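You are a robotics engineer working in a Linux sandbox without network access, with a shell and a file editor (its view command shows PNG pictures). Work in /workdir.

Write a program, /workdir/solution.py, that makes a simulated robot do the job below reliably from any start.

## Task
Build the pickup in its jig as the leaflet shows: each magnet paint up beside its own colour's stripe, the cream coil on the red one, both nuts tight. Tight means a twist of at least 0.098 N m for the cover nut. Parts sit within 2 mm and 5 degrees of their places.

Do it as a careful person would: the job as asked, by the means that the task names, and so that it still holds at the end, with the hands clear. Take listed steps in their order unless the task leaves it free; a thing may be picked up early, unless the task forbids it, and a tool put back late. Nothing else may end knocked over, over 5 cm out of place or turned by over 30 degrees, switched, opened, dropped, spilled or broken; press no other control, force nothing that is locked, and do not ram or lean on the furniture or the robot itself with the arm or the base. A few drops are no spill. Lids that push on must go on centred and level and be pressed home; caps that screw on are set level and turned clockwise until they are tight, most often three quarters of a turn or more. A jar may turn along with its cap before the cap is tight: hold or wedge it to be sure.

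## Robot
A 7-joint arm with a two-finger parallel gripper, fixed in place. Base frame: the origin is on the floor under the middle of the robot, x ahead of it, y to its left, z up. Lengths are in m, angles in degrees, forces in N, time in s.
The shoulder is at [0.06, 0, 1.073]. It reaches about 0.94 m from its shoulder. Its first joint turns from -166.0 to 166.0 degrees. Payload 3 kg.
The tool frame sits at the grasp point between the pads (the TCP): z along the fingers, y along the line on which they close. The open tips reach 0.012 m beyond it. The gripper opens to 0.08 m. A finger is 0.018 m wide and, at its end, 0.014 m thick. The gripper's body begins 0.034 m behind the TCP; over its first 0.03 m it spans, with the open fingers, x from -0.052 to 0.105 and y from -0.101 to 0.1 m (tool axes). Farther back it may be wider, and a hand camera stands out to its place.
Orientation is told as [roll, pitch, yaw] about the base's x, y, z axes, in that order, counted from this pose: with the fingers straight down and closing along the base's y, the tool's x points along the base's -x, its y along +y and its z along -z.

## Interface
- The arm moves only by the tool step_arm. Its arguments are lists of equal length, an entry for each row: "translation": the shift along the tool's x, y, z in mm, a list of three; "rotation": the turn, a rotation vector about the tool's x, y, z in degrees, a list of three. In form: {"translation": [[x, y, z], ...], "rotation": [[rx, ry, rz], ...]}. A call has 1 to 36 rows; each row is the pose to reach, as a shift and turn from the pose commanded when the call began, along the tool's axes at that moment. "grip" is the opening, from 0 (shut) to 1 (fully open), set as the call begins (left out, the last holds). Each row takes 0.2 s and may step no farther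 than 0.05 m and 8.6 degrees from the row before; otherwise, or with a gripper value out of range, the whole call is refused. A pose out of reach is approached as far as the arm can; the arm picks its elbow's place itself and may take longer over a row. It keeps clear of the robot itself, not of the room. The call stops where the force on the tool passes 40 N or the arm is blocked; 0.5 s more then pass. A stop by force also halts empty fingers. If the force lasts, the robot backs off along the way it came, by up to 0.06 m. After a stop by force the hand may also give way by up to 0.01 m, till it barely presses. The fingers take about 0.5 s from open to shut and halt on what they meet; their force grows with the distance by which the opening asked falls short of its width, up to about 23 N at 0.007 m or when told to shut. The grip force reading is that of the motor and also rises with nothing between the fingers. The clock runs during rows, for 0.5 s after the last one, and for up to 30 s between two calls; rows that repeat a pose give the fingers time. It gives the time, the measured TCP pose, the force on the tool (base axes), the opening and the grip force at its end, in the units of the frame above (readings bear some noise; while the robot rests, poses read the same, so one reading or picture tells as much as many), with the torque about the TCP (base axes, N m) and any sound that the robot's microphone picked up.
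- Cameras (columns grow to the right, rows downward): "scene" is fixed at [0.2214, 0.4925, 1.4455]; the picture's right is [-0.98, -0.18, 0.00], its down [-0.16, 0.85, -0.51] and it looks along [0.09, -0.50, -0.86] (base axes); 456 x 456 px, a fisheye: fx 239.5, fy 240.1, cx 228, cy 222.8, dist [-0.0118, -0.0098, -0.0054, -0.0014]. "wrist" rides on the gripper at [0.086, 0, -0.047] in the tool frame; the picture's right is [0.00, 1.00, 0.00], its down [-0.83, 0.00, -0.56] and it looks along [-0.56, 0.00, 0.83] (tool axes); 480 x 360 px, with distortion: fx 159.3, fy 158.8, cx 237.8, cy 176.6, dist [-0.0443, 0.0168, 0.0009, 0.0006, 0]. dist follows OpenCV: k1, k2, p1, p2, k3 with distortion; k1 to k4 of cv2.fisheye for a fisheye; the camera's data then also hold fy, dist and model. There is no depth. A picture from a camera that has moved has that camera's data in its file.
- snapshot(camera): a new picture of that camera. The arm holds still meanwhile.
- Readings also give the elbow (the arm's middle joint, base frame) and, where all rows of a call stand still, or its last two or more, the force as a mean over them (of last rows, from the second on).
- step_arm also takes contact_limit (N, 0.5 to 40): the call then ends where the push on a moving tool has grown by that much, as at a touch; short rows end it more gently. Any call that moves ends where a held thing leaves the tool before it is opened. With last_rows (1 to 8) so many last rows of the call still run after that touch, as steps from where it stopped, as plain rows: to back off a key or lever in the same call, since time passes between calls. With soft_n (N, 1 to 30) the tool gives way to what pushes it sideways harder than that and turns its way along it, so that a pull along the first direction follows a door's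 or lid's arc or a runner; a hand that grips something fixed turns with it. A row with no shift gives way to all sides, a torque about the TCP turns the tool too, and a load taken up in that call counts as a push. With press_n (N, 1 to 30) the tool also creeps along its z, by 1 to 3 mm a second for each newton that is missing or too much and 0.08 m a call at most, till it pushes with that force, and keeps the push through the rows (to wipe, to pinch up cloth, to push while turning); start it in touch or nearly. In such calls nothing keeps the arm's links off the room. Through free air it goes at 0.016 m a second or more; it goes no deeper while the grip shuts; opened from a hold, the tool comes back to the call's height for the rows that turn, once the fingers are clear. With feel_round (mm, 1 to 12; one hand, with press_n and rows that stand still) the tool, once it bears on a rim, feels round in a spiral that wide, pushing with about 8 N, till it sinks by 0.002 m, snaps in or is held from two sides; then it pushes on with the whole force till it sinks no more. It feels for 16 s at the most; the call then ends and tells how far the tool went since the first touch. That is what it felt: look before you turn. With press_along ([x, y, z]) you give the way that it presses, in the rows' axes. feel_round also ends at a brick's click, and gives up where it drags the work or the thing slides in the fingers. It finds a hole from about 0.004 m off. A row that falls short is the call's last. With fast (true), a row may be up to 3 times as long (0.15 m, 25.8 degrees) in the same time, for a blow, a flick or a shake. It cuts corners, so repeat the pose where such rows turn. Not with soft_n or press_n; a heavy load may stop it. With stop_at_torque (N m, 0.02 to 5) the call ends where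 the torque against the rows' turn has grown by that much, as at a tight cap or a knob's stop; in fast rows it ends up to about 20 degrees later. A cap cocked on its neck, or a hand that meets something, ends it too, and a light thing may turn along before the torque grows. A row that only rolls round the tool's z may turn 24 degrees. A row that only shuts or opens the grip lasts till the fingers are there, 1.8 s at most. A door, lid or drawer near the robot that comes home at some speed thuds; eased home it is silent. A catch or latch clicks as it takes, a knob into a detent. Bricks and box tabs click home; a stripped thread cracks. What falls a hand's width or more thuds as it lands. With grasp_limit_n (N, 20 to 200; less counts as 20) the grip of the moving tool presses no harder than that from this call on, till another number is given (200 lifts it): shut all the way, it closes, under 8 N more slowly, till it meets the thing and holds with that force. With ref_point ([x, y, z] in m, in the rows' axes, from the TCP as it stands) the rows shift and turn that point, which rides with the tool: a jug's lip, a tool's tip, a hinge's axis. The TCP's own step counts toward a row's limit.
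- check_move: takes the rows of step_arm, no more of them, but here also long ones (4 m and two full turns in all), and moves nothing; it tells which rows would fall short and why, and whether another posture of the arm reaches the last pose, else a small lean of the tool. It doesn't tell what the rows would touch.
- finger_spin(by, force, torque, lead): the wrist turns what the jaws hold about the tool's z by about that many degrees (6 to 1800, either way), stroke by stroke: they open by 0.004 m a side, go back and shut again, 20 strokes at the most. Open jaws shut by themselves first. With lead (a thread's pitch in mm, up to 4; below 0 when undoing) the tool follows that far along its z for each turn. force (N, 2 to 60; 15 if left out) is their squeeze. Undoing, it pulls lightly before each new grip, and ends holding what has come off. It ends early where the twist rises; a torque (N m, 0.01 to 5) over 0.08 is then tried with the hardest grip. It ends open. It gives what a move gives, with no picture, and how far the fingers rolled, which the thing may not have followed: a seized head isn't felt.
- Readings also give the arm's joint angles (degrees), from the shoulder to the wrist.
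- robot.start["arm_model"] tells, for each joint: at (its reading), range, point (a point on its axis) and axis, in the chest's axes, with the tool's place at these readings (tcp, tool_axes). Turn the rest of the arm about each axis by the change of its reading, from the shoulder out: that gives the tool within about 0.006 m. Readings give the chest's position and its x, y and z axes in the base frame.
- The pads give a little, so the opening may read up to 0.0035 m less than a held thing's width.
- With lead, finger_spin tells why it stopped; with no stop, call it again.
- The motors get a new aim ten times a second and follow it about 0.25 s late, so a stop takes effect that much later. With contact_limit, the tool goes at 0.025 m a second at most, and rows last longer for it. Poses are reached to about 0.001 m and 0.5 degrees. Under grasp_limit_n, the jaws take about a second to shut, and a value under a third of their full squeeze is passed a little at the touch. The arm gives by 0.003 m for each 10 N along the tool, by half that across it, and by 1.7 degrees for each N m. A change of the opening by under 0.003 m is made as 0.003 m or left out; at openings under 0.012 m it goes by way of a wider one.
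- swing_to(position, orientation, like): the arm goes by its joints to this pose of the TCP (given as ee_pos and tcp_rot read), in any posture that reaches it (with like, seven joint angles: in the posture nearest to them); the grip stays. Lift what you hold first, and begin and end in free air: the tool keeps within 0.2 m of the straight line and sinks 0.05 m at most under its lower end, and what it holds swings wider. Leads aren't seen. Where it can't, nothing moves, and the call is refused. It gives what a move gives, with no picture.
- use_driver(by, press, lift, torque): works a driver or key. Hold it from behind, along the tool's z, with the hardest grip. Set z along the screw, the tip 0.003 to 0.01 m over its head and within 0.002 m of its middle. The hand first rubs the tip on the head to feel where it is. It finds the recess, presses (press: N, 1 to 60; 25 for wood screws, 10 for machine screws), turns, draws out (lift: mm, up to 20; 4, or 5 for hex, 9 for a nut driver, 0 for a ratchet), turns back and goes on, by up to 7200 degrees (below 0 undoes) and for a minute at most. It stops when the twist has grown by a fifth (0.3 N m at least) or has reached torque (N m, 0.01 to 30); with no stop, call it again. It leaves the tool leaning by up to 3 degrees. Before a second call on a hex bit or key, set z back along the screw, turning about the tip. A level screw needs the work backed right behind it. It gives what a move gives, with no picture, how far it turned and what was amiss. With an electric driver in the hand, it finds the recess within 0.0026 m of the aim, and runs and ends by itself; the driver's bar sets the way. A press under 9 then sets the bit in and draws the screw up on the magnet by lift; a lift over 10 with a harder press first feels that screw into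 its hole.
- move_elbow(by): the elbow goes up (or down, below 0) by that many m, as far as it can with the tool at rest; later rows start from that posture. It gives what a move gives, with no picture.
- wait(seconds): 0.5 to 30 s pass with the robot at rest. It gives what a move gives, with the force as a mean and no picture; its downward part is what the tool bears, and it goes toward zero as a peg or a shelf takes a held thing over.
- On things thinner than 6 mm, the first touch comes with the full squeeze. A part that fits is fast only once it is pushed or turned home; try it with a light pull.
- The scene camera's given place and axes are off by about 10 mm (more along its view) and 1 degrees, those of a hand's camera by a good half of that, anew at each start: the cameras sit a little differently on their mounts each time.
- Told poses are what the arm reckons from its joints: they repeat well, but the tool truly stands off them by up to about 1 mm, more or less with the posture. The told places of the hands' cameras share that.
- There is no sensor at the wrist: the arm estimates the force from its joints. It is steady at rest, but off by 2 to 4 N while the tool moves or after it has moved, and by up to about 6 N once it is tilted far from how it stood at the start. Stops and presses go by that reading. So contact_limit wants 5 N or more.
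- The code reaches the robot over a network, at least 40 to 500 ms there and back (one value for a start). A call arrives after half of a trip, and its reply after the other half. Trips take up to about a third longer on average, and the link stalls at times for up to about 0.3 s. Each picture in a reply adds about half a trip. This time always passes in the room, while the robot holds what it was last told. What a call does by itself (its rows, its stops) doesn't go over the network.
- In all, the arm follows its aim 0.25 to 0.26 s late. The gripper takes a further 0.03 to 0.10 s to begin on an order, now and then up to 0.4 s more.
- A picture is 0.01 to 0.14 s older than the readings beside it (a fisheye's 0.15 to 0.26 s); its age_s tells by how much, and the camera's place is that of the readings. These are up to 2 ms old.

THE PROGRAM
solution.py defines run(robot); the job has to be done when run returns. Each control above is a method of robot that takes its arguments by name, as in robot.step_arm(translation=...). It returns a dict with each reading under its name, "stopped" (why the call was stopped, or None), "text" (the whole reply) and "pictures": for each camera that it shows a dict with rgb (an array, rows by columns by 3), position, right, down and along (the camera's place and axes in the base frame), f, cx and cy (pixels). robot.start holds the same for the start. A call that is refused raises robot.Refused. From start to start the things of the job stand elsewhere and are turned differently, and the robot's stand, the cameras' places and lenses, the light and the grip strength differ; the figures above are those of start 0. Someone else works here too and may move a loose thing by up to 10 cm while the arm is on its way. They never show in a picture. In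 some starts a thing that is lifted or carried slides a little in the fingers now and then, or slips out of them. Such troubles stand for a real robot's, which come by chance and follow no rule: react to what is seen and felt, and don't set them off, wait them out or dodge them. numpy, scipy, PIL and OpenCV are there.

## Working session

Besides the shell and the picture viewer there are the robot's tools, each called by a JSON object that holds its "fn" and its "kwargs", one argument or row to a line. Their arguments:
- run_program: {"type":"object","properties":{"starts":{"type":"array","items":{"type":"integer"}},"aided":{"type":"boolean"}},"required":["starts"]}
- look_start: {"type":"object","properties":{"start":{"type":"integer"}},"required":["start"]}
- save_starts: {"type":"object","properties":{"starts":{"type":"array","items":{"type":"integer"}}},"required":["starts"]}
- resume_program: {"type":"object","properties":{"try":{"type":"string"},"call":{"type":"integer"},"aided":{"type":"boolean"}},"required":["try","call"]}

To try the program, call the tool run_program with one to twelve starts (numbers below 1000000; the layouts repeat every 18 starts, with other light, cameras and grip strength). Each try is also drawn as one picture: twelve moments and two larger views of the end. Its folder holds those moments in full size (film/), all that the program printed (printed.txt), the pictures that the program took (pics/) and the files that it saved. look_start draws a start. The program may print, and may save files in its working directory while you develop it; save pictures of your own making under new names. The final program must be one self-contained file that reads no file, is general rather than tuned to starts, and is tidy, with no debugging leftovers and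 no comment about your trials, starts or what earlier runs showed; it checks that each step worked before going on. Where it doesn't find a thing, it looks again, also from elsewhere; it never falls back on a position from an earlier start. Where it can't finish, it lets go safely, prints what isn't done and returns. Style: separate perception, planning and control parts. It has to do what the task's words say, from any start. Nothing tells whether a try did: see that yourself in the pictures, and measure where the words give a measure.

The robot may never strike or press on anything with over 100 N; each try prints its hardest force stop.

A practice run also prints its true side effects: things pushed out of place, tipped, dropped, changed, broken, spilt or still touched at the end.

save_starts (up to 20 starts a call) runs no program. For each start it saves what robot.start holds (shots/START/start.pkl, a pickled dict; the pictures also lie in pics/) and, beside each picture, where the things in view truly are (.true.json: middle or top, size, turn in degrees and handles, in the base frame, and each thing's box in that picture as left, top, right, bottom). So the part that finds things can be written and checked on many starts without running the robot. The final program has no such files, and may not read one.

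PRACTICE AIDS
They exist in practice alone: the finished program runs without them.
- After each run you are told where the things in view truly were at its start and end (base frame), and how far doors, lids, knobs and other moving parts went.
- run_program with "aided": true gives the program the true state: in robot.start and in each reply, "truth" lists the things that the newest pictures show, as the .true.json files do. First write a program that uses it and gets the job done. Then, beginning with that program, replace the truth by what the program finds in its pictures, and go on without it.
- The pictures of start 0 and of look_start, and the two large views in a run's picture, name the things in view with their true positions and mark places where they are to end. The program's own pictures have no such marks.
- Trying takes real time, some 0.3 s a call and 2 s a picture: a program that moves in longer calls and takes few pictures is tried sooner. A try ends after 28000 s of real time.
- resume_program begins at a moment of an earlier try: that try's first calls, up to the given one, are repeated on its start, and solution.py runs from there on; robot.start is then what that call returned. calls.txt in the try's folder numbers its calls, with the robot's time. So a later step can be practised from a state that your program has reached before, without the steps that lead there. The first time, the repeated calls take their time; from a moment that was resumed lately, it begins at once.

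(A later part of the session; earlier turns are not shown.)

```bash
cd /workdir; cp -r src src_v11; grep -n -i "setback\|SLIP\|stop" runs/065_start1102/trace.txt | head -60; cat tr.sh
```

```text
15:[82|39]      ! step_arm stopped in row 7: the force on the tool changed by as much as was aske F [1.6, 0.7, 1.5] gap 0.0086 []
26:[99|45]      ! step_arm stopped in row 7: the force on the tool changed by as much as was aske F [1.2, 1.5, 2.0] gap 0.0086 []
39:[133|57]     ! step_arm stopped in row 12: the force on the tool changed by as much as was ask F [0.5, 1.9, 2.2] gap 0.0 []
49:[148|63]  SLIP at [-25.  -1.  31.] from [ -10. -125.   19.] dt 3.5 rows 14
50:[148|63]    ! step_arm stopped in row 14: the held thing left the tool; the commanded pose is F [1.3, 0.5, 0.3] gap 0.0 []
51:[148|63] Setback: the baseplate has slipped from the fingers
55:[176|74]        ! step_arm stopped in row 11: the force on the tool changed by as much as was ask F [-0.3, 1.9, 2.5] gap 0.0 []
70:[268|113]     ! step_arm stopped in row 12: the force on the tool changed by as much as was ask F [0.4, 0.9, 1.6] gap 0.0 []
83:[293|122]      ! step_arm stopped in row 12: the force on the tool changed by as much as was ask F [0.3, 0.7, 0.0] gap 0.0 []
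97:[318|132]       ! step_arm stopped in row 7: the force on the tool changed by as much as was aske F [0.7, 0.7, 1.5] gap 0.0218 []
105:[332|137]   SLIP at [ -29. -150.   14.] from [ -29. -150.    1.] dt 2.1 rows 5
106:[332|137]     ! step_arm stopped in row 5: the held thing left the tool; the commanded pose is  F [1.3, 0.2, -0.4] gap 0.0 []
107:[332|137] Setback: the red magnet has slipped from the fingers
126:[426|176]      ! step_arm stopped in row 12: the force on the tool changed by as much as was ask F [0.8, -0.3, 1.6] gap 0.0 []
150:[466|191]       ! step_arm stopped in row 7: the force on the tool changed by as much as was aske F [0.2, 0.7, 1.0] gap 0.0218 []
162:[491|199]      ! step_arm stopped in row 12: the force on the tool changed by as much as was ask F [1.1, 0.0, 0.9] gap 0.0 []
185:[541|216]      ! step_arm stopped in row 12: the force on the tool changed by as much as was ask F [0.2, 0.4, 1.1] gap 0.0 []
202:[576|229]      ! step_arm stopped in row 12: the force on the tool changed by as much as was ask F [0.8, 0.8, 1.0] gap 0.0 []
217:[609|241]      ! step_arm stopped in row 12: the force on the tool changed by as much as was ask F [-0.1, 1.0, 1.2] gap 0.0 []
231:[642|253]      ! step_arm stopped in row 12: the force on the tool changed by as much as was ask F [0.1, 1.1, 1.1] gap 0.0 []
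245:[675|265]      ! step_arm stopped in row 12: the force on the tool changed by as much as was ask F [-0.1, 2.5, -0.5] gap 0.0 []
259:[708|277]      ! step_arm stopped in row 12: the force on the tool changed by as much as was ask F [0.1, 0.7, 0.8] gap 0.0 []
273:[741|289]      ! step_arm stopped in row 12: the force on the tool changed by as much as was ask F [2.9, 1.5, 0.7] gap 0.0 []
287:[774|301]      ! step_arm stopped in row 12: the force on the tool changed by as much as was ask F [1.4, 0.8, 0.7] gap 0.0 []
301:[807|313]      ! step_arm stopped in row 12: the force on the tool changed by as much as was ask F [1.2, 0.3, 0.6] gap 0.0 []
315:[840|325]      ! step_arm stopped in row 12: the force on the tool changed by as much as was ask F [-0.2, 0.7, 2.0] gap 0.0 []
326:[863|334]  SLIP at [-269. -103.   65.] from [-373. -143.   25.] dt 2.2 rows 20
327:[863|334]    ! step_arm stopped in row 7: the held thing left the tool; the commanded pose is  F [0.8, 0.8, -0.3] gap 0.0 []
328:[863|334] Setback: the pole piece has slipped from the fingers
350:[959|371]      ! step_arm stopped in row 12: the force on the tool changed by as much as was ask F [0.3, 1.2, 0.4] gap 0.0 []
363:[983|380] Setback: the arm fell short of its aim
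414:[1011|380] Setback: the arm finds no way over the bench
418:[1012|380] Setback: the arm fell short of its aim
466:[1040|381]      ! step_arm stopped in row 7: the force on the tool changed by as much as was aske F [1.9, 1.4, 1.8] gap 0.0078 []
482:[1112|410]      ! step_arm stopped in row 7: the force on the tool changed by as much as was aske F [1.2, 1.2, 2.3] gap 0.0082 []
495:[1141|418]      ! step_arm stopped in row 12: the force on the tool changed by as much as was ask F [-0.3, 0.9, 2.5] gap 0.0 []
506:[1164|427]  SLIP at [75. 13. 67.] from [222.  40.  19.] dt 2.4 rows 13
507:[1164|427]    ! step_arm stopped in row 9: the held thing left the tool; the commanded pose is  F [0.7, 1.0, 0.0] gap 0.0 []
508:[1164|427] Setback: the cover has slipped from the fingers
534:[1294|481]      ! step_arm stopped in row 12: the force on the tool changed by as much as was ask F [1.4, 2.3, 1.7] gap 0.0 []
546:[1319|491]     ! step_arm stopped in row 8: the force on the tool changed by as much as was aske F [2.2, 1.5, 3.0] gap 0.0148 []
552:[1324|492]     ! finger_spin the twist at the wrist rose to the torque asked for F [0.9, 1.3, 1.0] gap 0.025 ['fingers rolled: 555.0', 'strokes: 10', 'stopped: the twist at the wrist rose to the torque asked for']
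555:[1336|492]      ! step_arm stopped in row 2: the torque grew by the amount asked; the commanded p F [0.7, 1.4, 0.2] gap 0.0148 []
557:[1340|492]      ! step_arm stopped in row 2: the torque grew by the amount asked; the commanded p F [-0.8, 2.4, 0.8] gap 0.0148 []
559:[1348|493]      ! step_arm stopped in row 12: the force on the tool changed by as much as was ask F [-0.4, 2.3, 2.9] gap 0.0 []
581:[1390|509]     ! step_arm stopped in row 8: the force on the tool changed by as much as was aske F [0.4, 2.3, 2.0] gap 0.0148 []
588:[1395|510]     ! finger_spin the force on the tool passed its limit at 40 N (the readings are from  F [-0.3, 2.7, 2.0] gap 0.0254 ['stopped: the force on the tool passed its limit at 40 N (the readings are from after the stop); the commanded pose is now the measured one', 'fingers rolled: 110.0', 'strokes: 2']
589:[1396|510]     ! finger_spin the twist at the wrist rose to the torque asked for F [0.1, 2.3, 0.7] gap 0.025 ['fingers rolled: 538.0', 'strokes: 9', 'stopped: the twist at the wrist rose to the torque asked for']
592:[1408|510]      ! step_arm stopped in row 2: the torque grew by the amount asked; the commanded p F [0.9, 1.0, 0.2] gap 0.0148 []
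594:[1412|510]      ! step_arm stopped in row 2: the torque grew by the amount asked; the commanded p F [0.3, 0.8, 0.0] gap 0.0148 []
596:[1420|511]      ! step_arm stopped in row 12: the force on the tool changed by as much as was ask F [0.1, 2.4, 0.8] gap 0.0 []
#!/bin/sh
# usage: tr.sh run start [pattern]
grep -E "${3:-DROP|FOUND|Setback|SLIP|drag|lift_off|turn_over|short |touch [2-9-]|touch [0-9][0-9]|None|Trace|Error}" runs/$(printf %03d $1)_start$2/trace.txt | grep -v "Setback: dropped" | sed -E 's/ +/ /g; s/piece//; s/\. / /g; s/\.\]/]/g' | cut -c1-${4:-150}
```

```bash
cd /workdir; cat src/p8_arm.py; cat dbg.py
```

```text
# ======================================================================================
# Control: the arm
# ======================================================================================

class Setback(Exception):
    """A step didn't go as planned; the message tells what was seen or felt."""


class Missing(Setback):
    """A part isn't where it was last seen."""


class Cramped(Setback):
    """The arm can't follow, as it has wound itself to the end of a joint."""


class Astray(Setback):
    """A part isn't in the fingers or in its seat, but somewhere near the pose `place`."""

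    def __init__(self, message, kind, place):
        super().__init__(message)
        self.kind, self.place = kind, place


class Arm:
    """Moves the tool through poses given in the frame that the hand camera's readings define."""

    def __init__(self, robot):
        self.robot = robot
        self.reply = robot.start
        self.mount = Mount()
        self.load = None    # the part in the fingers, in the tool's frame
        self.load_gap = 0.0
        self.snags = []     # poses that the tool didn't get to, or at which it didn't get its part
        self.offset = np.zeros(3)    # from the tool's reading to its place as the hand camera's data have it
        self.pose = self.reading()   # where the tool is told to be

    def reading(self):
        return Pose(self.reply["ee_pos"] + self.offset, turn("xyz", self.reply["tcp_rot"]) @ FINGERS_DOWN)

    @property
    def gap(self):
        """The fingers' opening in mm."""
        return self.reply["finger_gap"] / MM

    def snapshot(self, camera="wrist"):
        picture = self.robot.snapshot(camera=camera)["pictures"][camera]
        return View(picture, self.mount, self.gap * MM) if camera == "wrist" else View(picture)

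    def look(self):
        """A picture from rest in free air; it also tells how far the tool stands off its aim."""
        view = self.snapshot()
        self.offset = view.tool.p - self.reply["ee_pos"]
        self.pose = self.pose.towards(view.tool, 0.5 if self.is_at(self.pose, 1.2, 0.8) else 0.8)
        return view

    def remount(self, mount):
        self.mount = mount
        self.look()
        self.pose = self.reading()

    def look_from(self, pose):
        self.move(reachable(pose, 12 * MM))
        return self.look()

    def follow(self, poses, **options):
        """Runs rows through the poses; False if the arm stopped on the way or fell short."""
        poses = [self.pose, *map(reachable, poses)]
        poses = [pose for start, end in zip(poses, poses[1:]) for pose in line(start, end, 0.045)]
        for first in range(0, len(poses), 36):
            aims = poses[first:first + 36]
            rows = [self.pose.inverse() @ aim for aim in aims]
            self.reply = self.robot.step_arm(
                translation=[(row.p / MM).tolist() for row in rows],
                rotation=[Rotation.from_matrix(row.R).as_rotvec(degrees=True).tolist() for row in rows], **options)
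            short = "out of reach" in self.reply["text"] and not self.is_at(aims[-1], 8, 3)
            arrived = not self.reply["stopped"] and not short
            self.pose = aims[-1] if arrived and self.is_at(aims[-1], 4, 1.5) else self.reading()
            self.check_load()
            if not arrived:
                return False
        return True

    def is_at(self, aim, millimetres, degrees):
        return np.linalg.norm(self.reading().p - aim.p) < millimetres * MM and self.reading().angle_to(aim) < degrees

    def check_load(self):
        if self.load and (self.gap < self.load_gap - 4 or "left the tool" in (self.reply["stopped"] or "")):
            load, self.load = self.load, None
            raise Astray(f"the {load.kind.name} has slipped from the fingers", load.kind, self.pose @ load.pose)

    def go(self, poses, **options):
        if not self.follow(poses + poses[-1:], **options):
            self.snags.append(poses[-1])
            raise Setback(self.reply["stopped"]) if self.reply["stopped"] else Cramped("the arm fell short of its aim")

    def move(self, target, step=0.03, **options):
        self.go(line(self.pose, target, step), **options)

    def rise(self, height):
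        """Takes the tool straight up; a cramped arm gets there only bit by bit."""
        for _ in range(30):
            if self.follow(line(self.pose, self.pose.at_height(height))) or self.reply["stopped"]:
                return

    def set_gap(self, gap):
        self.load = None
        self.follow([self.pose] * 3, grip=min(1.0, gap * MM / FULL_GAP))

    def grip(self, tool, opening, widths, name):
        """Goes down round a part and shuts the fingers on it; gives the tool's pose as it then is."""
        self.follow([tool.at_height(self.pose.p[2])] * 3, grip=opening * MM / FULL_GAP)
        if self.lower(tool).tool.p[2] > tool.p[2] + 2 * MM:
            self.snags += [tool, tool @ Pose.level([0, 0, 0], 180)]
            raise Setback(f"the fingers met something over the {name}")
        self.set_gap(0)
        if not widths[0] < self.gap < widths[1]:
            self.snags.append(tool)
            raise Setback(f"the fingers shut to {self.gap:.0f} mm on the {name}")
        self.load_gap = self.gap
        return self.snapshot().tool

    def lower(self, target, limit=8):
        """Goes slowly down to the target or to a touch, and gives the view from where it ends."""
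        above = target.at_height(self.pose.p[2])
        if not self.follow(line(self.pose, above) + line(above, target, 3 * MM) + [target], contact_limit=limit):
            self.pose = target.at_height(self.pose.p[2])
        return self.snapshot()

    def feel_in(self):
        """Feels round with what the fingers hold till it sinks into or onto its place; gives the view from there."""
        self.follow([self.pose] * 3, press_n=6, feel_round=3)
        self.pose = self.reading()
        return self.snapshot()

    def spin_down(self, turns):
        """Runs the nut between the fingers down its stud, by at least so many turns or till it keeps resisting."""
        wrist, rolled, resisted = self.reply["joint angles"][6], 0, 0
        while rolled < 360 * turns and resisted < 2:
            self.reply = self.robot.finger_spin(by=720, force=15, torque=1.5 * NUT_TORQUE, lead=NUT_PITCH)
            self.pose = self.reading()
            if "nothing" in self.reply["text"]:
                raise Astray("the nut has left the fingers", NUT, Pose(self.pose.p))
            rolled += self.reply["fingers rolled"]
            resisted = resisted + 1 if self.reply["fingers rolled"] < 700 else 0
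        self.roll(wrist - self.reply["joint angles"][6])

    def roll(self, angle, **options):
        """Turns the tool about its own axis, clockwise as seen from behind."""
        angles = np.linspace(0, angle, int(abs(angle) / 8) + 2)[1:]
        return self.follow([self.pose @ Pose.level([0, 0, 0], by) for by in angles], **options)

    def wring(self, start, opening, **options):
        """One tightening stroke with the hardest grip; gives how far the hand has turned."""
        self.move(start)
        self.set_gap(0)
        if abs(self.gap - HANDLING[NUT].width) > 1.5:
            raise Astray("there is no nut on the stud", NUT, Pose(start.p))
        self.roll(90, **options)
        turned = start.angle_to(self.pose)
        self.set_gap(opening)
        return turned

    def screw(self, seated, opening):
        """Screws a nut on till the pads slide round it; True if it then bears more than the torque asked, twice."""
        start, self.load = self.pose.at_height(seated.p[2]), None
        for turns in (NUT_TURNS, 1, 1, 1):
            self.spin_down(turns)
            for _ in range(2):
                self.wring(start, opening)
            if all(self.wring(start, opening, stop_at_torque=1.12 * NUT_TORQUE) < 40 for _ in range(2)):
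                return True
            self.move(start)
        return False

    def swing(self, pose, joints):
        """Goes by the joints to a pose, in the posture nearest to `joints`; False where there is no such way."""
        angles = Rotation.from_matrix(pose.R @ FINGERS_DOWN).as_euler("xyz", degrees=True)
        try:
            self.reply = self.robot.swing_to(position=pose.p.tolist(), orientation=angles.tolist(),
                                             like=[float(angle) for angle in joints])
        except self.robot.Refused:
            return False
        self.pose = self.reading()
        return not self.reply["stopped"]

    def pose_at(self, joints):
        model = self.robot.start["arm_model"]
        pose = Pose(np.array(model["tcp"], float), np.array(model["tool_axes"], float).T)
        for at, point, axis, angle in reversed(list(zip(model["at"], model["point"], model["axis"], joints))):
            spin = Rotation.from_rotvec(np.array(axis) / np.linalg.norm(axis) * (angle - at), degrees=True).as_matrix()
            pose = Pose(np.array(point) - spin @ point, spin) @ pose
        return pose.lifted(SHOULDER[2])

    def reach_out(self, target):
        """Takes the working posture, elbow up, at a pose high over the bench; if need be by way of standing tall."""
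        way = bearing(target.p - SHOULDER)
        posture = np.array([way, 0, 0, 125, 0, 60, 0])
        if self.swing(target, posture):
            return
        folded = np.array(self.reply["joint angles"], float)
        postures = [folded, np.r_[folded[:3], 50, folded[4:]], np.array([way, -10, 0, 50, 0, 90, 0]), posture]
        for (before, after), share in product(zip(postures, postures[1:]), (1 / 3, 2 / 3, 1)):
            joints = before + (after - before) * share
            self.swing(self.pose_at(joints), joints)
        if not self.swing(target, posture):
            raise Setback("the arm finds no way over the bench")

# ---------------- development only
import pickle, time, traceback, functools
LOG=[]; EVENTS=[]; STACK=[]
NAME={BASEPLATE:'baseplate',RED_MAGNET:'red magnet',BLUE_MAGNET:'blue magnet',CREAM_COIL:'cream coil',BLACK_COIL:'black coil',COVER:'pickup cover',REST:'magnet rest',HOLDER:'pole holder',NUT:'cover nut',POLE:'pole piece',LYING_POLE:'pole piece'}
class Tap:
    def __init__(s,robot): s.r=robot; s.start=robot.start; s.Refused=robot.Refused; s.last=robot.start; s.n=0
    def __getattr__(s,name):
        f=getattr(s.r,name)
        def g(**kw):
            r=f(**kw)
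            if name!='check_move': s.n+=1
            if name=='snapshot':
                p=dict(r['pictures'][kw['camera']]); j=JOB[0]
                ok,png=cv2.imencode('.png',p['rgb']); p['rgb']=(PICS.tell(),len(png)); PICS.write(png.tobytes())
                p.update(tag='/'.join(STACK),truth=r.get('truth'),gap=s.last['finger_gap'],call=s.n,time=s.last['time_s'],aim=(j.arm.pose.p,j.arm.pose.R),load=j.arm.load and (j.arm.load.kind.name,j.arm.load.pose.p,j.arm.load.pose.R),step=len(j.built),joints=s.last['joint angles']); LOG.append(p)
                if j.arm.load and p['truth']: inhand(j,View(r['pictures']['wrist'],j.arm.mount),p['truth'])
            elif 'ee_pos' in r:
                if 'left the tool' in (r['stopped'] or ''): NOTES.append('SLIP %s step %d'%(JOB[0].arm.load and JOB[0].arm.load.kind.name,len(JOB[0].built))); say('SLIP at',(JOB[0].jig.local(r['ee_pos'])*1000).round(),'from',(JOB[0].jig.local(s.last['ee_pos'])*1000).round(),'dt %.1f'%(r['time_s']-s.last['time_s']),'rows',len(kw['translation']))
                s.last=r
                extra=[l[:200] for l in r['text'].split('\n') if not l.startswith(('time_s','ee_pos','tcp_rot','ft_force','wrist_t','finger_gap','grip_f','joint a','elbow','chest','truth','stopped in row','joints allow','mean','ft_')) and l.strip()]
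                extra=[l for l in extra if not l.startswith('stops so far')]
                if r['stopped'] or extra: say('  !',name,(r['stopped'] or '')[:70],'F',r['ft_force'],'gap',r['finger_gap'],extra)
            return r
        return g
JOB=[None]
import builtins
TRACE=open('trace.txt','w'); PICS=open('pics.bin','wb')
def say(*a): builtins.print(f'[{TAP[0].n}|{len(LOG)-1}]'+' '*len(STACK),*a,file=TRACE,flush=True)
NOTES=[]
def print(*a):
    if isinstance(a[-1],ValueError): traceback.print_exc(file=TRACE); NOTES.append('VALUEERROR')
    say(*a); NOTES.append(' '.join(map(str,a)))
TAP=[None]
def middle(pose,kind): return pose.at([0,0,kind.size[2]*MM/2])
def nearest(kind,p,truth):
    c=[t for t in truth or [] if t['name']==NAME[kind]]
    return min(c,key=lambda t:np.linalg.norm(np.array(t['centre'])-p)) if c else None
def inhand(j,view,truth):
    w=view.tool@j.arm.load.pose; t=nearest(j.arm.load.kind,middle(w,j.arm.load.kind),truth)
    if t: say('  held',j.arm.load.kind.name,(view.tool.R.T@(t['centre']-middle(w,j.arm.load.kind))*1000).round(1),'tilt',t['tilt'],'vs',round(w.tilt),'' if j.arm.load.kind.small else 'yaw %.0f'%wrap(t['yaw']-w.yaw))
def traced(cls,name):
    f=getattr(cls,name)
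    @functools.wraps(f)
    def g(*a,**k):
        d=[x.kind.name+(str((JOB[0].jig.local(x.pose.p)*1000).round())+'b%.2f'%x.belief if isinstance(x,Thing) else str(x.at)) for x in a if isinstance(x,(Thing,Seat))]
        if name not in('lower','inspect','take','let_go','look','look_over_work','touch','wring','look_round','search','feels_seated','pick'): say(name,*d)
        STACK.append(name)
        try: r=f(*a,**k)
        finally: STACK.pop()
        if name in('lower',): say(name,'off',((r.tool.p-a[1].p)*1000).round(2))
        if name in('touch','wring'): say(name,round(r*(1000 if name=='touch' else 1),1))
        if name=='take': say('  gap',round(a[0].arm.gap,1),'N',a[0].arm.reply['grip_force'],'grasp',(a[2].p*1000).round(1),'tilt',round(a[2].tilt))
        if name=='look_over_bench':
            j=a[0]; say([(t.kind.name[:5],*map(int,(j.jig.local(t.pose.p)*1000).round()),round(t.belief,2)) for t in j.survey.loose])
            EVENTS.append(('survey',len(LOG),j.survey.ground.astype(np.float32),j.survey.front,[(t.kind.name,t.pose.p,t.pose.R,t.belief) for t in j.survey.things]))
        if name=='measure_jig': j=a[0]; M=j.arm.mount; M=np.r_[M.error.p,Rotation.from_matrix(M.error.R).as_rotvec(),M.lift,M.told_at-CAMERA_AT]; say('jig',j.jig.p,j.jig.yaw,M); EVENTS.append(('jig',M,j.jig.p,j.jig.yaw))
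        return r
    setattr(cls,name,g)
for n in 'measure_jig look_over_bench inspect visit take pick set_down move_aside make_room slide fetch insert recover let_go look_over_work look_round touch search retrieve drag topple tip lift_off turn_over straighten_arm feels_seated tick_off'.split(): traced(Job,n)
for n in 'feel_in lower screw wring'.split(): traced(Arm,n)
_recognise=recognise
def recognise(thing,views):
    pose,shown=_recognise(thing,views)
    t=nearest(thing.kind,middle(pose,thing.kind),LOG[-1]['truth'])
    say('  seen',thing.kind.name,len(views),'shown %.2f'%shown,'moved',((pose.p-thing.pose.p)[:2]*1000).round(1),'%.1f'%wrap(pose.yaw-thing.pose.yaw),*(('| true',((t['centre']-middle(pose,thing.kind))*1000).round(1),'' if thing.kind.round else round(wrap(t['yaw']-pose.yaw),1),'tilt',t['tilt']) if t else ()))
    EVENTS.append(('seen',len(LOG),len(views),thing.kind.name,thing.pose.p,thing.pose.R,pose.p,pose.R,shown,'/'.join(STACK),t))
    return pose,shown
_ra=rounder_ahead
def rounder_ahead(c,v):
    f=_ra(c,v); t=nearest(c.kind,c.pose.p,LOG[-1]['truth']); say('  way round %.2f'%f,t and round(wrap(t['yaw']-c.pose.yaw))); return f
_seated=seated_pose
def seated_pose(thing,views):
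    r=_seated(thing,views)
    if 'tick_off' not in STACK or not r: say('  seated',thing.kind.name,r and ((JOB[0].jig.local(r.p)*1000).round(1),round(wrap(r.yaw-JOB[0].jig.yaw),1)))
    return r
_find=Search.find
def find(s,seats=(),top=UP):
    f=_find(s,seats,top); j=JOB[0]; kind=s.kind
    EVENTS.append(('find',len(LOG),len(s.witnesses),kind.name,s.sheet.frame.p,[(t.kind.name,t.pose.p,t.pose.R,t.belief,t in j.built) for t in j.survey.things],[(p.p,p.R) for p in seats],RECORD[0],f and (f.middle.p,f.middle.R,f.upside_down)))
    tr=[t for p in LOG[-10:] for t in p['truth'] or []]
    if f:
        t=nearest(kind,f.middle.p,tr)
        say('  FOUND',kind.name,(j.jig.local(f.middle.p)*1000).round(),f.lie,'z',f.middle.R[:,2].round(2),'bench',f.on_bench,'down',f.upside_down,*(('| true',((t['centre']-f.middle.p)*1000).round(1),'tilt',t['tilt'],'yaw',round(wrap(t['yaw']-f.yaw,180))) if t else ()))
    else: say('  NOT FOUND',kind.name,sorted({(*map(int,(j.jig.local(t['centre'])*1000).round()),t['tilt']) for t in tr if t['name']==NAME[kind]}))
    return f
Search.find=find
RECORD=[None]
_Record=Record
def Record(views,strays): RECORD[0]=len(LOG); return _Record(views,strays)
import os,re
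START=int((re.findall(r'start(\d+)',os.getcwd()) or [0])[-1])
RNG=np.random.default_rng(START); DROPPED={}
DROP={}
_insert=Job.insert
def insert(j,seat):
    p=DROP.get(seat.kind,0) if 100<=START<1000 else 0
    if DROPPED.get(seat,0)<np.ceil(p) and RNG.random()<p-DROPPED.get(seat,0):
        DROPPED[seat]=DROPPED.get(seat,0)+1; arm=j.arm; load=arm.load
        tool=j.planner.tool_at(j.place_of(seat),seat.kind,load.pose.inverse())
        u=RNG.random()
        at=tool.p+RNG.normal(size=3)*(0.012,0.012,0) if u<0.35 else j.jig.at(RNG.uniform(-1,1,3)*(0.1,0.065,0)) if u<0.85 else (arm.pose.p+tool.p)/2
        t=Pose(np.r_[at[:2],BENCH_Z+0.03],turn('z',RNG.normal()*15)@tool.R@turn('yx',RNG.normal(size=2)*(10,6)))
        t=j.planner.above(t,Hand(arm.gap+10,arm.gap,load=load),0).lifted(RNG.uniform(0.006,0.025))
        j.travel(t); NOTES.append('DROP '+seat.kind.name); say('DROP',seat.kind.name,(j.jig.local((t@load.pose).p)*1000).round())
        arm.set_gap(arm.gap+10)
        raise Astray('dropped',load.kind,arm.pose@load.pose)
    return _insert(j,seat)
Job.insert=insert
_follow=Arm.follow
def follow(a,poses,**o):
    start=a.pose; r=_follow(a,poses,**o)
    if not r and not a.reply['stopped']: say('  short',((a.pose.p-poses[-1].p)*1000).round(),round(a.pose.angle_to(poses[-1])),'turn',round(wrist_turn(start)),round(wrist_turn(poses[-1])),'rows',len(poses),a.reply['joint angles'],list(o))
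    return r
Arm.follow=follow
def run(robot):
    np.set_printoptions(suppress=True, precision=4, linewidth=200)
    TAP[0]=Tap(robot); JOB[0]=Job(TAP[0])
    try: JOB[0].run()
    except Exception: traceback.print_exc(file=TRACE); NOTES.append('CRASH')
    finally:
        PICS.close(); pickle.dump((LOG,EVENTS),open('log.pkl','wb'))
        from collections import Counter
        builtins.print([f'{v}x {k[:70]}' for k,v in Counter(NOTES).items()])
        builtins.print('END todo',len(JOB[0].todo),'calls',TAP[0].n,'pics',len(LOG),'t',TAP[0].last['time_s'],'MB',__import__('resource').getrusage(0).ru_maxrss//1000,'cpu',round(time.process_time()))
```

```bash
cd /workdir; sed -n 348,470p runs/065_start1102/trace.txt | cut -c1-220; echo ....; sed -n 572,600p runs/065_start1102/trace.txt | cut -c1-200
```

```text
[952|370]     held pole piece [1.7 1.5 0.2] tilt 0 vs 0 
[952|370]  lower off [-0.17 -0.04  0.17]
[959|371]      ! step_arm stopped in row 12: the force on the tool changed by as much as was ask F [0.3, 1.2, 0.4] gap 0.0 []
[960|372]   lower off [0.5  0.39 3.76]
[960|372]  touch 0.6
[971|376] tick_off pole piece(36, 12.8, 8)
[971|376] fetch pole piece(36, -12.8, 8)
[971|376]  visit lying pole piece[-314. -138.  -12.]b3.00
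[973|377]      seen lying pole piece 1 shown 0.94 moved [-0.4 -0.4] 1.7 | true [ 0.5 -1.9  0.2] -91.0 tilt 90
[975|378]       seen lying pole piece 2 shown 0.77 moved [0.  0.1] 0.2 | true [ 0.4 -2.   0.2] -91.2 tilt 90
[978|379]    lower off [ 0.17  0.13 -0.33]
[980|380]     gap 8.2 N 33.7 grasp [-7.8  0.  16.4] tilt 40
[981|380]  set_down
[983|380]     ! step_arm  F [1.3, 2.3, 0.8] gap 0.0082 ["out of reach, approached as far as the arm can: row 2 (row 2: the arm would meet the robot's body; short by 0.001 m and 4.0 degrees)"]
[983|380]     short [ 1.  1. 15.] 4 turn 148 -47 rows 40 [121.0, 61.2, -14.4, 88.1, 106.5, -32.9, -47.7] []
[983|380] Setback: the arm fell short of its aim
[983|380] recover
[983|380]  straighten_arm
[984|380]     ! step_arm  F [2.3, 1.4, 0.0] gap 0.0082 ['out of reach, approached as far as the arm can: row 9 (row 9: joint 5, 6 at its end (1 is at the shoulder); short by 0.01 m and 2.0 degrees)']
[984|380]     short [-139.   48.  -51.] 22 turn -43 -17 rows 16 [85.7, 43.9, -5.6, 86.3, 164.2, -32.5, -132.3] []
[985|380]     ! step_arm  F [2.0, 0.9, -0.1] gap 0.0082 ['out of reach, approached as far as the arm can: row 1 (row 1: joint 5, 6 at its end (1 is at the shoulder); short by 0.019 m and 0.0 degrees)']
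[985|380]     short [   1.   -2. -194.] 1 turn -29 -29 rows 7 [85.8, 42.3, -5.6, 87.4, 163.6, -32.6, -131.9] []
[986|380]     ! step_arm  F [1.4, 1.9, 0.4] gap 0.0082 ['out of reach, approached as far as the arm can: row 1 (row 1: joint 5, 6 at its end (1 is at the shoulder); short by 0.018 m and 0.0 degrees)']
[986|380]     short [  -1.   -1. -184.] 0 turn -29 -29 rows 7 [85.7, 41.2, -5.2, 87.9, 163.3, -33.1, -131.8] []
[987|380]     ! step_arm  F [0.7, 0.7, -0.5] gap 0.0082 ['out of reach, approached as far as the arm can: row 1 (row 1: joint 5, 6 at its end (1 is at the shoulder); short by 0.017 m and 0.0 degrees)']
[987|380]     short [  -0.   -1. -175.] 1 turn -29 -29 rows 7 [85.3, 39.7, -4.8, 88.9, 163.1, -32.9, -131.7] []
[988|380]     ! step_arm  F [2.1, 0.9, -0.5] gap 0.0082 ['out of reach, approached as far as the arm can: row 1 (row 1: joint 5, 6 at its end (1 is at the shoulder); short by 0.02 m and 0.0 degrees)']
[988|380]     short [   0.   -2. -167.] 1 turn -29 -29 rows 6 [85.1, 38.2, -4.5, 90.0, 162.6, -32.8, -131.9] []
[989|380]     ! step_arm  F [0.9, 2.3, 0.9] gap 0.0082 ['out of reach, approached as far as the arm can: row 1 (row 1: joint 5, 6 at its end (1 is at the shoulder); short by 0.019 m and 0.0 degrees)']
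[989|380]     short [  -1.   -1. -158.] 1 turn -28 -28 rows 6 [85.3, 37.1, -4.6, 90.8, 162.1, -32.8, -131.4] []
[990|380]     ! step_arm  F [0.6, 0.7, 0.8] gap 0.0082 ['out of reach, approached as far as the arm can: row 1 (row 1: joint 5, 6 at its end (1 is at the shoulder); short by 0.018 m and 0.0 degrees)']
[990|380]     short [   0.   -2. -151.] 1 turn -28 -28 rows 6 [85.4, 35.9, -4.6, 91.6, 161.7, -32.7, -131.0] []
[991|380]     ! step_arm  F [1.4, 2.6, -0.5] gap 0.0082 ['out of reach, approached as far as the arm can: row 1 (row 1: joint 5, 6 at its end (1 is at the shoulder); short by 0.017 m and 0.0 degrees)']
[991|380]     short [  -0.   -1. -142.] 1 turn -28 -28 rows 6 [85.0, 34.5, -4.2, 92.5, 161.6, -32.5, -131.0] []
[992|380]     ! step_arm  F [0.1, 1.6, 1.2] gap 0.0082 ['out of reach, approached as far as the arm can: row 1 (row 1: joint 5, 6 at its end (1 is at the shoulder); short by 0.02 m and 1.0 degrees)']
[992|380]     short [  -0.   -1. -134.] 0 turn -28 -28 rows 5 [85.1, 33.5, -4.1, 92.9, 161.1, -32.8, -130.7] []
[993|380]     ! step_arm  F [2.0, 1.1, 1.7] gap 0.0082 ['out of reach, approached as far as the arm can: row 1 (row 1: joint 5, 6 at its end (1 is at the shoulder); short by 0.019 m and 0.0 degrees)']
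[993|380]     short [   0.   -1. -126.] 1 turn -28 -28 rows 5 [84.8, 32.3, -3.8, 93.7, 160.6, -32.7, -130.9] []
[994|380]     ! step_arm  F [1.7, 2.6, -0.3] gap 0.0082 ['out of reach, approached as far as the arm can: row 1 (row 1: joint 5, 6 at its end (1 is at the shoulder); short by 0.018 m and 0.0 degrees)']
[994|380]     short [   0.   -1. -118.] 0 turn -27 -27 rows 5 [85.8, 31.5, -5.8, 93.5, 163.9, -33.0, -133.9] []
[995|380]     ! step_arm  F [0.5, 1.4, 0.5] gap 0.0082 ['out of reach, approached as far as the arm can: row 1 (row 1: joint 5, 6 at its end (1 is at the shoulder); short by 0.021 m and 1.0 degrees)']
[995|380]     short [  -1.   -2. -109.] 1 turn -27 -27 rows 4 [86.3, 30.1, -6.1, 94.6, 163.2, -32.7, -133.1] []
[996|380]     ! step_arm  F [0.3, 1.3, 0.0] gap 0.0082 ['out of reach, approached as far as the arm can: row 1 (row 1: joint 5, 6 at its end (1 is at the shoulder); short by 0.019 m and 1.0 degrees)']
[996|380]     short [  -0.   -1. -101.] 1 turn -27 -27 rows 4 [86.5, 29.1, -6.0, 95.1, 162.7, -32.8, -132.7] []
[997|380]     ! step_arm  F [0.0, 1.8, 1.2] gap 0.0082 ['out of reach, approached as far as the arm can: row 1 (row 1: joint 5, 6 at its end (1 is at the shoulder); short by 0.018 m and 1.0 degrees)']
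[997|380]     short [  0.  -1. -94.] 1 turn -27 -27 rows 4 [86.6, 28.0, -6.1, 95.7, 162.2, -32.8, -132.3] []
[998|380]     ! step_arm  F [1.3, 2.0, 1.1] gap 0.0082 ['out of reach, approached as far as the arm can: row 1 (row 1: joint 5, 6 at its end (1 is at the shoulder); short by 0.013 m and 1.0 degrees)']
[998|380]     short [  0.  -1. -84.] 1 turn -27 -27 rows 4 [85.6, 26.6, -5.1, 96.2, 162.3, -32.9, -133.1] []
[999|380]     ! step_arm  F [1.8, 2.6, -0.8] gap 0.0082 ['out of reach, approached as far as the arm can: row 1 (row 1: joint 5, 6 at its end (1 is at the shoulder); short by 0.02 m and 1.0 degrees)']
[999|380]     short [  0.  -1. -76.] 1 turn -27 -27 rows 3 [85.7, 25.6, -5.1, 96.7, 161.9, -33.1, -132.8] []
[1000|380]     ! step_arm  F [0.5, 1.2, -0.4] gap 0.0082 ['out of reach, approached as far as the arm can: row 1 (row 1: joint 5, 6 at its end (1 is at the shoulder); short by 0.018 m and 1.0 degrees)']
[1000|380]     short [ -0.  -1. -69.] 1 turn -27 -27 rows 3 [85.8, 24.6, -5.1, 97.0, 161.4, -33.3, -132.5] []
[1001|380]     ! step_arm  F [1.1, 2.0, -0.6] gap 0.0082 ['out of reach, approached as far as the arm can: row 1 (row 1: joint 5, 6 at its end (1 is at the shoulder); short by 0.013 m and 1.0 degrees)']
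[1001|380]     short [  1.  -2. -59.] 1 turn -27 -27 rows 3 [85.7, 23.2, -4.9, 97.8, 161.0, -33.1, -132.2] []
[1002|380]     ! step_arm  F [2.5, 1.8, -0.4] gap 0.0082 ['out of reach, approached as far as the arm can: row 1 (row 1: joint 5, 6 at its end (1 is at the shoulder); short by 0.021 m and 1.0 degrees)']
[1002|380]     short [  0.  -1. -51.] 1 turn -26 -26 rows 2 [85.4, 22.0, -4.6, 98.4, 160.7, -32.9, -132.2] []
[1003|380]     ! step_arm  F [1.1, 2.0, -0.5] gap 0.0082 ['out of reach, approached as far as the arm can: row 1 (row 1: joint 5, 6 at its end (1 is at the shoulder); short by 0.018 m and 1.0 degrees)']
[1003|380]     short [ -1.  -1. -43.] 1 turn -26 -26 rows 2 [87.6, 21.2, -7.3, 98.6, 162.2, -32.9, -133.5] []
[1004|380]     ! step_arm  F [1.1, 1.3, 0.5] gap 0.0082 ['out of reach, approached as far as the arm can: row 1 (row 1: joint 5, 6 at its end (1 is at the shoulder); short by 0.013 m and 1.0 degrees)']
[1004|380]     short [  0.  -2. -35.] 1 turn -26 -26 rows 2 [87.1, 20.1, -6.8, 99.0, 162.4, -32.9, -133.8] []
[1005|380]     ! step_arm  F [0.7, 1.7, -0.6] gap 0.0082 ['out of reach, approached as far as the arm can: row 1 (row 1: joint 5, 6 at its end (1 is at the shoulder); short by 0.01 m and 1.0 degrees)']
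[1005|380]     short [ -0.  -1. -28.] 1 turn -26 -26 rows 2 [86.8, 19.1, -6.4, 99.3, 162.2, -33.0, -134.2] []
[1006|380]     ! step_arm  F [0.2, 1.2, 0.4] gap 0.0082 ['out of reach, approached as far as the arm can: row 1 (row 1: joint 5, 6 at its end (1 is at the shoulder); short by 0.02 m and 1.0 degrees)']
[1006|380]     short [  1.  -0. -20.] 1 turn -25 -25 rows 1 [86.6, 18.3, -6.2, 99.3, 161.9, -33.3, -134.1] []
[1007|380]     ! step_arm  F [1.2, 0.9, -0.6] gap 0.0082 ['out of reach, approached as far as the arm can: row 1 (row 1: joint 5, 6 at its end (1 is at the shoulder); short by 0.012 m and 1.0 degrees)']
[1007|380]     short [  0.  -2. -11.] 1 turn -25 -25 rows 1 [86.6, 17.0, -6.1, 99.9, 161.5, -33.1, -133.8] []
[1011|380] Setback: the arm finds no way over the bench
[1011|380] recover
[1012|380]    ! step_arm  F [0.5, 1.5, 2.5] gap 0.0082 ['out of reach, approached as far as the arm can: row 3 (row 3: joint 5, 6 at its end (1 is at the shoulder); short by 0.006 m and 1.0 degrees)']
[1012|380]    short [ -0.  -2. -14.] 1 turn -10 -10 rows 6 [83.9, 15.7, -1.6, 49.6, 157.9, -33.1, -132.4] []
[1012|380] Setback: the arm fell short of its aim
[1012|380] recover
[1012|380]  straighten_arm
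[1013|380]     ! step_arm  F [0.2, 0.7, 2.1] gap 0.0082 ['out of reach, approached as far as the arm can: row 6 (row 6: joint 5, 6 at its end (1 is at the shoulder); short by 0.028 m and 5.0 degrees)']
[1013|380]     short [-117.   91.  501.] 73 turn -9 -17 rows 25 [77.4, 10.0, 2.5, 66.5, 161.7, -32.5, -137.1] []
[1014|380]     ! step_arm  F [0.4, 1.3, 2.8] gap 0.0082 ['out of reach, approached as far as the arm can: row 9 (row 9: joint 6 at its end (1 is at the shoulder); short by 0.007 m and 0.0 degrees)']
[1014|380]     short [-1.  0. 94.] 1 turn -13 -13 rows 12 [127.0, 14.0, -54.4, 132.7, 0.0, -32.5, 36.8] []
[1015|380]     ! step_arm  F [0.5, 1.9, 2.8] gap 0.0082 ['out of reach, approached as far as the arm can: row 1 (row 1: joint 6 at its end (1 is at the shoulder); short by 0.02 m and 0.0 degrees)']
[1015|380]     short [-0. -0. 90.] 0 turn -13 -13 rows 4 [126.3, 14.6, -53.8, 132.8, -0.2, -33.0, 37.3] []
[1016|380]     ! step_arm  F [0.8, 2.5, 1.6] gap 0.0082 ['out of reach, approached as far as the arm can: row 1 (row 1: joint 6 at its end (1 is at the shoulder); short by 0.014 m and 1.0 degrees)']
[1016|380]     short [ 0.  1. 81.] 1 turn -13 -13 rows 4 [125.4, 15.3, -53.0, 132.8, -0.6, -32.6, 37.9] []
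[1017|380]     ! step_arm  F [0.8, 1.9, 3.4] gap 0.0082 ['out of reach, approached as far as the arm can: row 1 (row 1: joint 6 at its end (1 is at the shoulder); short by 0.023 m and 0.0 degrees)']
[1017|380]     short [-0.  0. 77.] 0 turn -14 -14 rows 3 [125.0, 15.8, -52.6, 132.8, -0.8, -33.0, 38.3] []
[1018|380]     ! step_arm  F [0.2, 2.3, 1.7] gap 0.0082 ['out of reach, approached as far as the arm can: row 1 (row 1: joint 6 at its end (1 is at the shoulder); short by 0.022 m and 0.0 degrees)']
[1018|380]     short [ 0.  0. 73.] 1 turn -14 -14 rows 3 [125.3, 16.2, -52.7, 132.9, 0.1, -32.6, 38.2] []
[1019|380]     ! step_arm  F [0.8, 2.1, 1.5] gap 0.0082 ['out of reach, approached as far as the arm can: row 1 (row 1: joint 6 at its end (1 is at the shoulder); short by 0.014 m and 1.0 degrees)']
[1019|380]     short [-0.  2. 63.] 1 turn -14 -14 rows 3 [123.8, 17.5, -51.4, 132.8, -0.6, -33.2, 39.5] []
[1020|380]     ! step_arm  F [0.4, 2.8, 3.0] gap 0.0082 ['out of reach, approached as far as the arm can: row 1 (row 1: joint 6 at its end (1 is at the shoulder); short by 0.013 m and 1.0 degrees)']
[1020|380]     short [-1.  1. 55.] 1 turn -15 -15 rows 3 [123.2, 18.2, -50.7, 132.6, -0.9, -32.6, 39.9] []
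[1021|380]     ! step_arm  F [0.2, 1.8, 2.3] gap 0.0082 ['out of reach, approached as far as the arm can: row 1 (row 1: joint 6 at its end (1 is at the shoulder); short by 0.024 m and 0.0 degrees)']
[1021|380]     short [ 0. -0. 52.] 0 turn -15 -15 rows 2 [122.7, 18.6, -50.4, 132.7, -1.1, -33.0, 40.2] []
[1022|380]     ! step_arm  F [1.3, 1.6, 1.8] gap 0.0082 ['out of reach, approached as far as the arm can: row 1 (row 1: joint 6 at its end (1 is at the shoulder); short by 0.022 m and 0.0 degrees)']
[1022|380]     short [ 0.  0. 48.] 1 turn -15 -15 rows 2 [123.0, 19.0, -50.4, 132.7, -0.2, -32.6, 40.1] []
[1023|380]     ! step_arm  F [0.4, 1.6, 3.5] gap 0.0082 ['out of reach, approached as far as the arm can: row 1 (row 1: joint 6 at its end (1 is at the shoulder); short by 0.02 m and 0.0 degrees)']
[1023|380]     short [ 1.  1. 44.] 0 turn -16 -16 rows 2 [122.3, 19.7, -49.8, 132.5, -0.5, -33.0, 40.7] []
[1024|380]     ! step_arm  F [0.6, 2.1, 3.4] gap 0.0082 ['out of reach, approached as far as the arm can: row 1 (row 1: joint 6 at its end (1 is at the shoulder); short by 0.018 m and 0.0 degrees)']
[1024|380]     short [-1.  1. 41.] 0 turn -16 -16 rows 2 [122.1, 19.8, -49.5, 132.5, -0.6, -32.7, 40.9] []
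[1025|380]     ! step_arm  F [0.9, 2.2, 2.4] gap 0.0082 ['out of reach, approached as far as the arm can: row 1 (row 1: joint 6 at its end (1 is at the shoulder); short by 0.017 m and 0.0 degrees)']
[1025|380]     short [ 0. -0. 37.] 0 turn -16 -16 rows 2 [121.7, 20.3, -49.1, 132.5, -0.7, -33.1, 41.3] []
[1026|380]     ! step_arm  F [2.2, 1.5, 3.1] gap 0.0082 ['out of reach, approached as far as the arm can: row 1 (row 1: joint 6 at its end (1 is at the shoulder); short by 0.015 m and 0.0 degrees)']
[1026|380]     short [ 0.  1. 33.] 0 turn -16 -16 rows 2 [121.0, 20.5, -48.6, 132.4, -1.2, -32.9, 41.7] []
[1027|380]     ! step_arm  F [0.1, 0.1, 2.8] gap 0.0082 ['out of reach, approached as far as the arm can: row 1 (row 1: joint 6 at its end (1 is at the shoulder); short by 0.013 m and 0.0 degrees)']
[1027|380]     short [-0. -0. 30.] 0 turn -16 -16 rows 2 [120.7, 21.0, -48.3, 132.4, -1.2, -33.3, 42.0] []
[1028|380]     ! step_arm  F [1.2, 1.6, 3.4] gap 0.0082 ['out of reach, approached as far as the arm can: row 1 (row 1: joint 6 at its end (1 is at the shoulder); short by 0.027 m and 0.0 degrees)']
[1028|380]     short [-1.  1. 27.] 1 turn -16 -16 rows 1 [121.0, 21.2, -48.3, 132.3, -1.0, -32.7, 41.6] []
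[1029|380]     ! step_arm  F [-0.1, 2.6, 2.8] gap 0.0082 ['out of reach, approached as far as the arm can: row 1 (row 1: joint 6 at its end (1 is at the shoulder); short by 0.023 m and 0.0 degrees)']
[1029|380]     short [ 1.  1. 23.] 0 turn -17 -17 rows 1 [120.2, 21.8, -47.8, 132.2, -1.2, -33.1, 42.1] []
[1030|380]     ! step_arm  F [0.2, 2.1, 2.2] gap 0.0082 ['out of reach, approached as far as the arm can: row 1 (row 1: joint 6 at its end (1 is at the shoulder); short by 0.02 m and 0.0 degrees)']
[1030|380]     short [-0.  0. 20.] 1 turn -17 -17 rows 1 [118.5, 21.3, -45.0, 132.1, 1.6, -32.6, 39.4] []
[1031|380]     ! step_arm  F [0.8, 2.7, 3.0] gap 0.0082 ['out of reach, approached as far as the arm can: row 1 (row 1: joint 6 at its end (1 is at the shoulder); short by 0.017 m and 0.0 degrees)']
[1031|380]     short [ 0.  0. 17.] 0 turn -17 -17 rows 1 [118.2, 21.7, -44.7, 132.2, 1.5, -33.0, 39.7] []
[1032|380]     ! step_arm  F [0.6, 2.6, 2.6] gap 0.0082 ['out of reach, approached as far as the arm can: row 1 (row 1: joint 6 at its end (1 is at the shoulder); short by 0.013 m and 0.0 degrees)']
[1032|380]     short [-0.  1. 13.] 1 turn -17 -17 rows 1 [117.7, 22.0, -44.3, 132.0, 1.2, -32.7, 40.1] []
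[1033|380]     ! step_arm  F [1.7, 2.3, 1.6] gap 0.0082 ['out of reach, approached as far as the arm can: row 1 (row 1: joint 6 at its end (1 is at the shoulder); short by 0.009 m and 0.0 degrees)']
[1033|380]     short [-0.  0.  9.] 0 turn -18 -18 rows 1 [117.4, 22.5, -44.0, 132.0, 1.2, -33.1, 40.3] []
[1034|380]     ! step_arm  F [0.5, 2.0, 1.4] gap 0.0082 ['out of reach, approached as far as the arm can: row 1 (row 1: joint 6 at its end (1 is at the shoulder); short by 0.006 m and 0.0 degrees)']
[1037|380]  set_down
[1039|381]     held lying pole piece [-0.1  1.2 -0.1] tilt 92 vs 0 
[1040|381]      ! step_arm stopped in row 7: the force on the tool changed by as much as was aske F [1.9, 1.4, 1.8] gap 0.0078 []
[1041|382]      held lying pole piece [-1.2  1.2 -0.4] tilt 92 vs 0 
[1041|382]   lower off [ 0.71 -0.09  0.93]
[1049|384]    lower off [ 0.01  0.1  -0.46]
[1049|384]   touch -3.7
....
[1374|504]       held nut [1.7 0.6 1. ] tilt 0 vs 0 
[1374|504]    lower off [-0.38  0.11  0.6 ]
[1377|504]  visit nut[285.  60. -12.]b3.00
[1379|505]      seen nut 1 shown 1.00 moved [ 0.1 -0.1] 0.0 | true [-0.2 -1.9 -0.5]  tilt 0
[1381|506]       seen nut 2 shown 1.00 moved [0.  0.1] 0.0 | true [-0.2 -2.  -0.5]  tilt 0
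[1384|507]    lower off [-0.09 -0.77  0.3 ]
[1386|508]     gap 14.8 N 34.1 grasp [ 0.   0.  16.3] tilt 0
[1387|508] insert nut(61.0, 0, 25)
[1389|509]    held nut [1.  1.1 0.1] tilt 0 vs 0 
[1390|509]     ! step_arm stopped in row 8: the force on the tool changed by as much as was aske F [0.4, 2.3, 2.0] gap 0.0148 []
[1391|510]     held nut [ 0.9  1.  -0.4] tilt 0 vs 0 
[1391|510]  lower off [-0.43  0.06  4.08]
[1391|510]  screw
[1392|510]     ! finger_spin  F [1.2, 2.0, 0.7] gap 0.025 ['fingers rolled: 720.0', 'strokes: 5']
[1393|510]     ! finger_spin  F [-0.8, 2.3, 1.0] gap 0.025 ['fingers rolled: 720.0', 'strokes: 5']
[1394|510]     ! finger_spin  F [0.5, 1.6, 0.5] gap 0.025 ['fingers rolled: 720.0', 'strokes: 5']
[1395|510]     ! finger_spin the force on the tool passed its limit at 40 N (the readings are from  F [-0.3, 2.7, 2.0] gap 0.0254 ['stopped: the force on the tool passed its limit at 40 N (the reading
[1396|510]     ! finger_spin the twist at the wrist rose to the torque asked for F [0.1, 2.3, 0.7] gap 0.025 ['fingers rolled: 538.0', 'strokes: 9', 'stopped: the twist at the wrist rose to the torque
[1401|510]   wring 90.0
[1405|510]   wring 90.0
[1408|510]      ! step_arm stopped in row 2: the torque grew by the amount asked; the commanded p F [0.9, 1.0, 0.2] gap 0.0148 []
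[1409|510]   wring 1.0
[1412|510]      ! step_arm stopped in row 2: the torque grew by the amount asked; the commanded p F [0.3, 0.8, 0.0] gap 0.0148 []
[1413|510]   wring 0.8
[1420|511]      ! step_arm stopped in row 12: the force on the tool changed by as much as was ask F [0.1, 2.4, 0.8] gap 0.0 []
[1421|512]   lower off [0.02 0.32 3.7 ]
[1421|512]  touch 0.5
[1432|516] tick_off nut(61.0, 0, 25)
[1436|516] The pickup is built.
```

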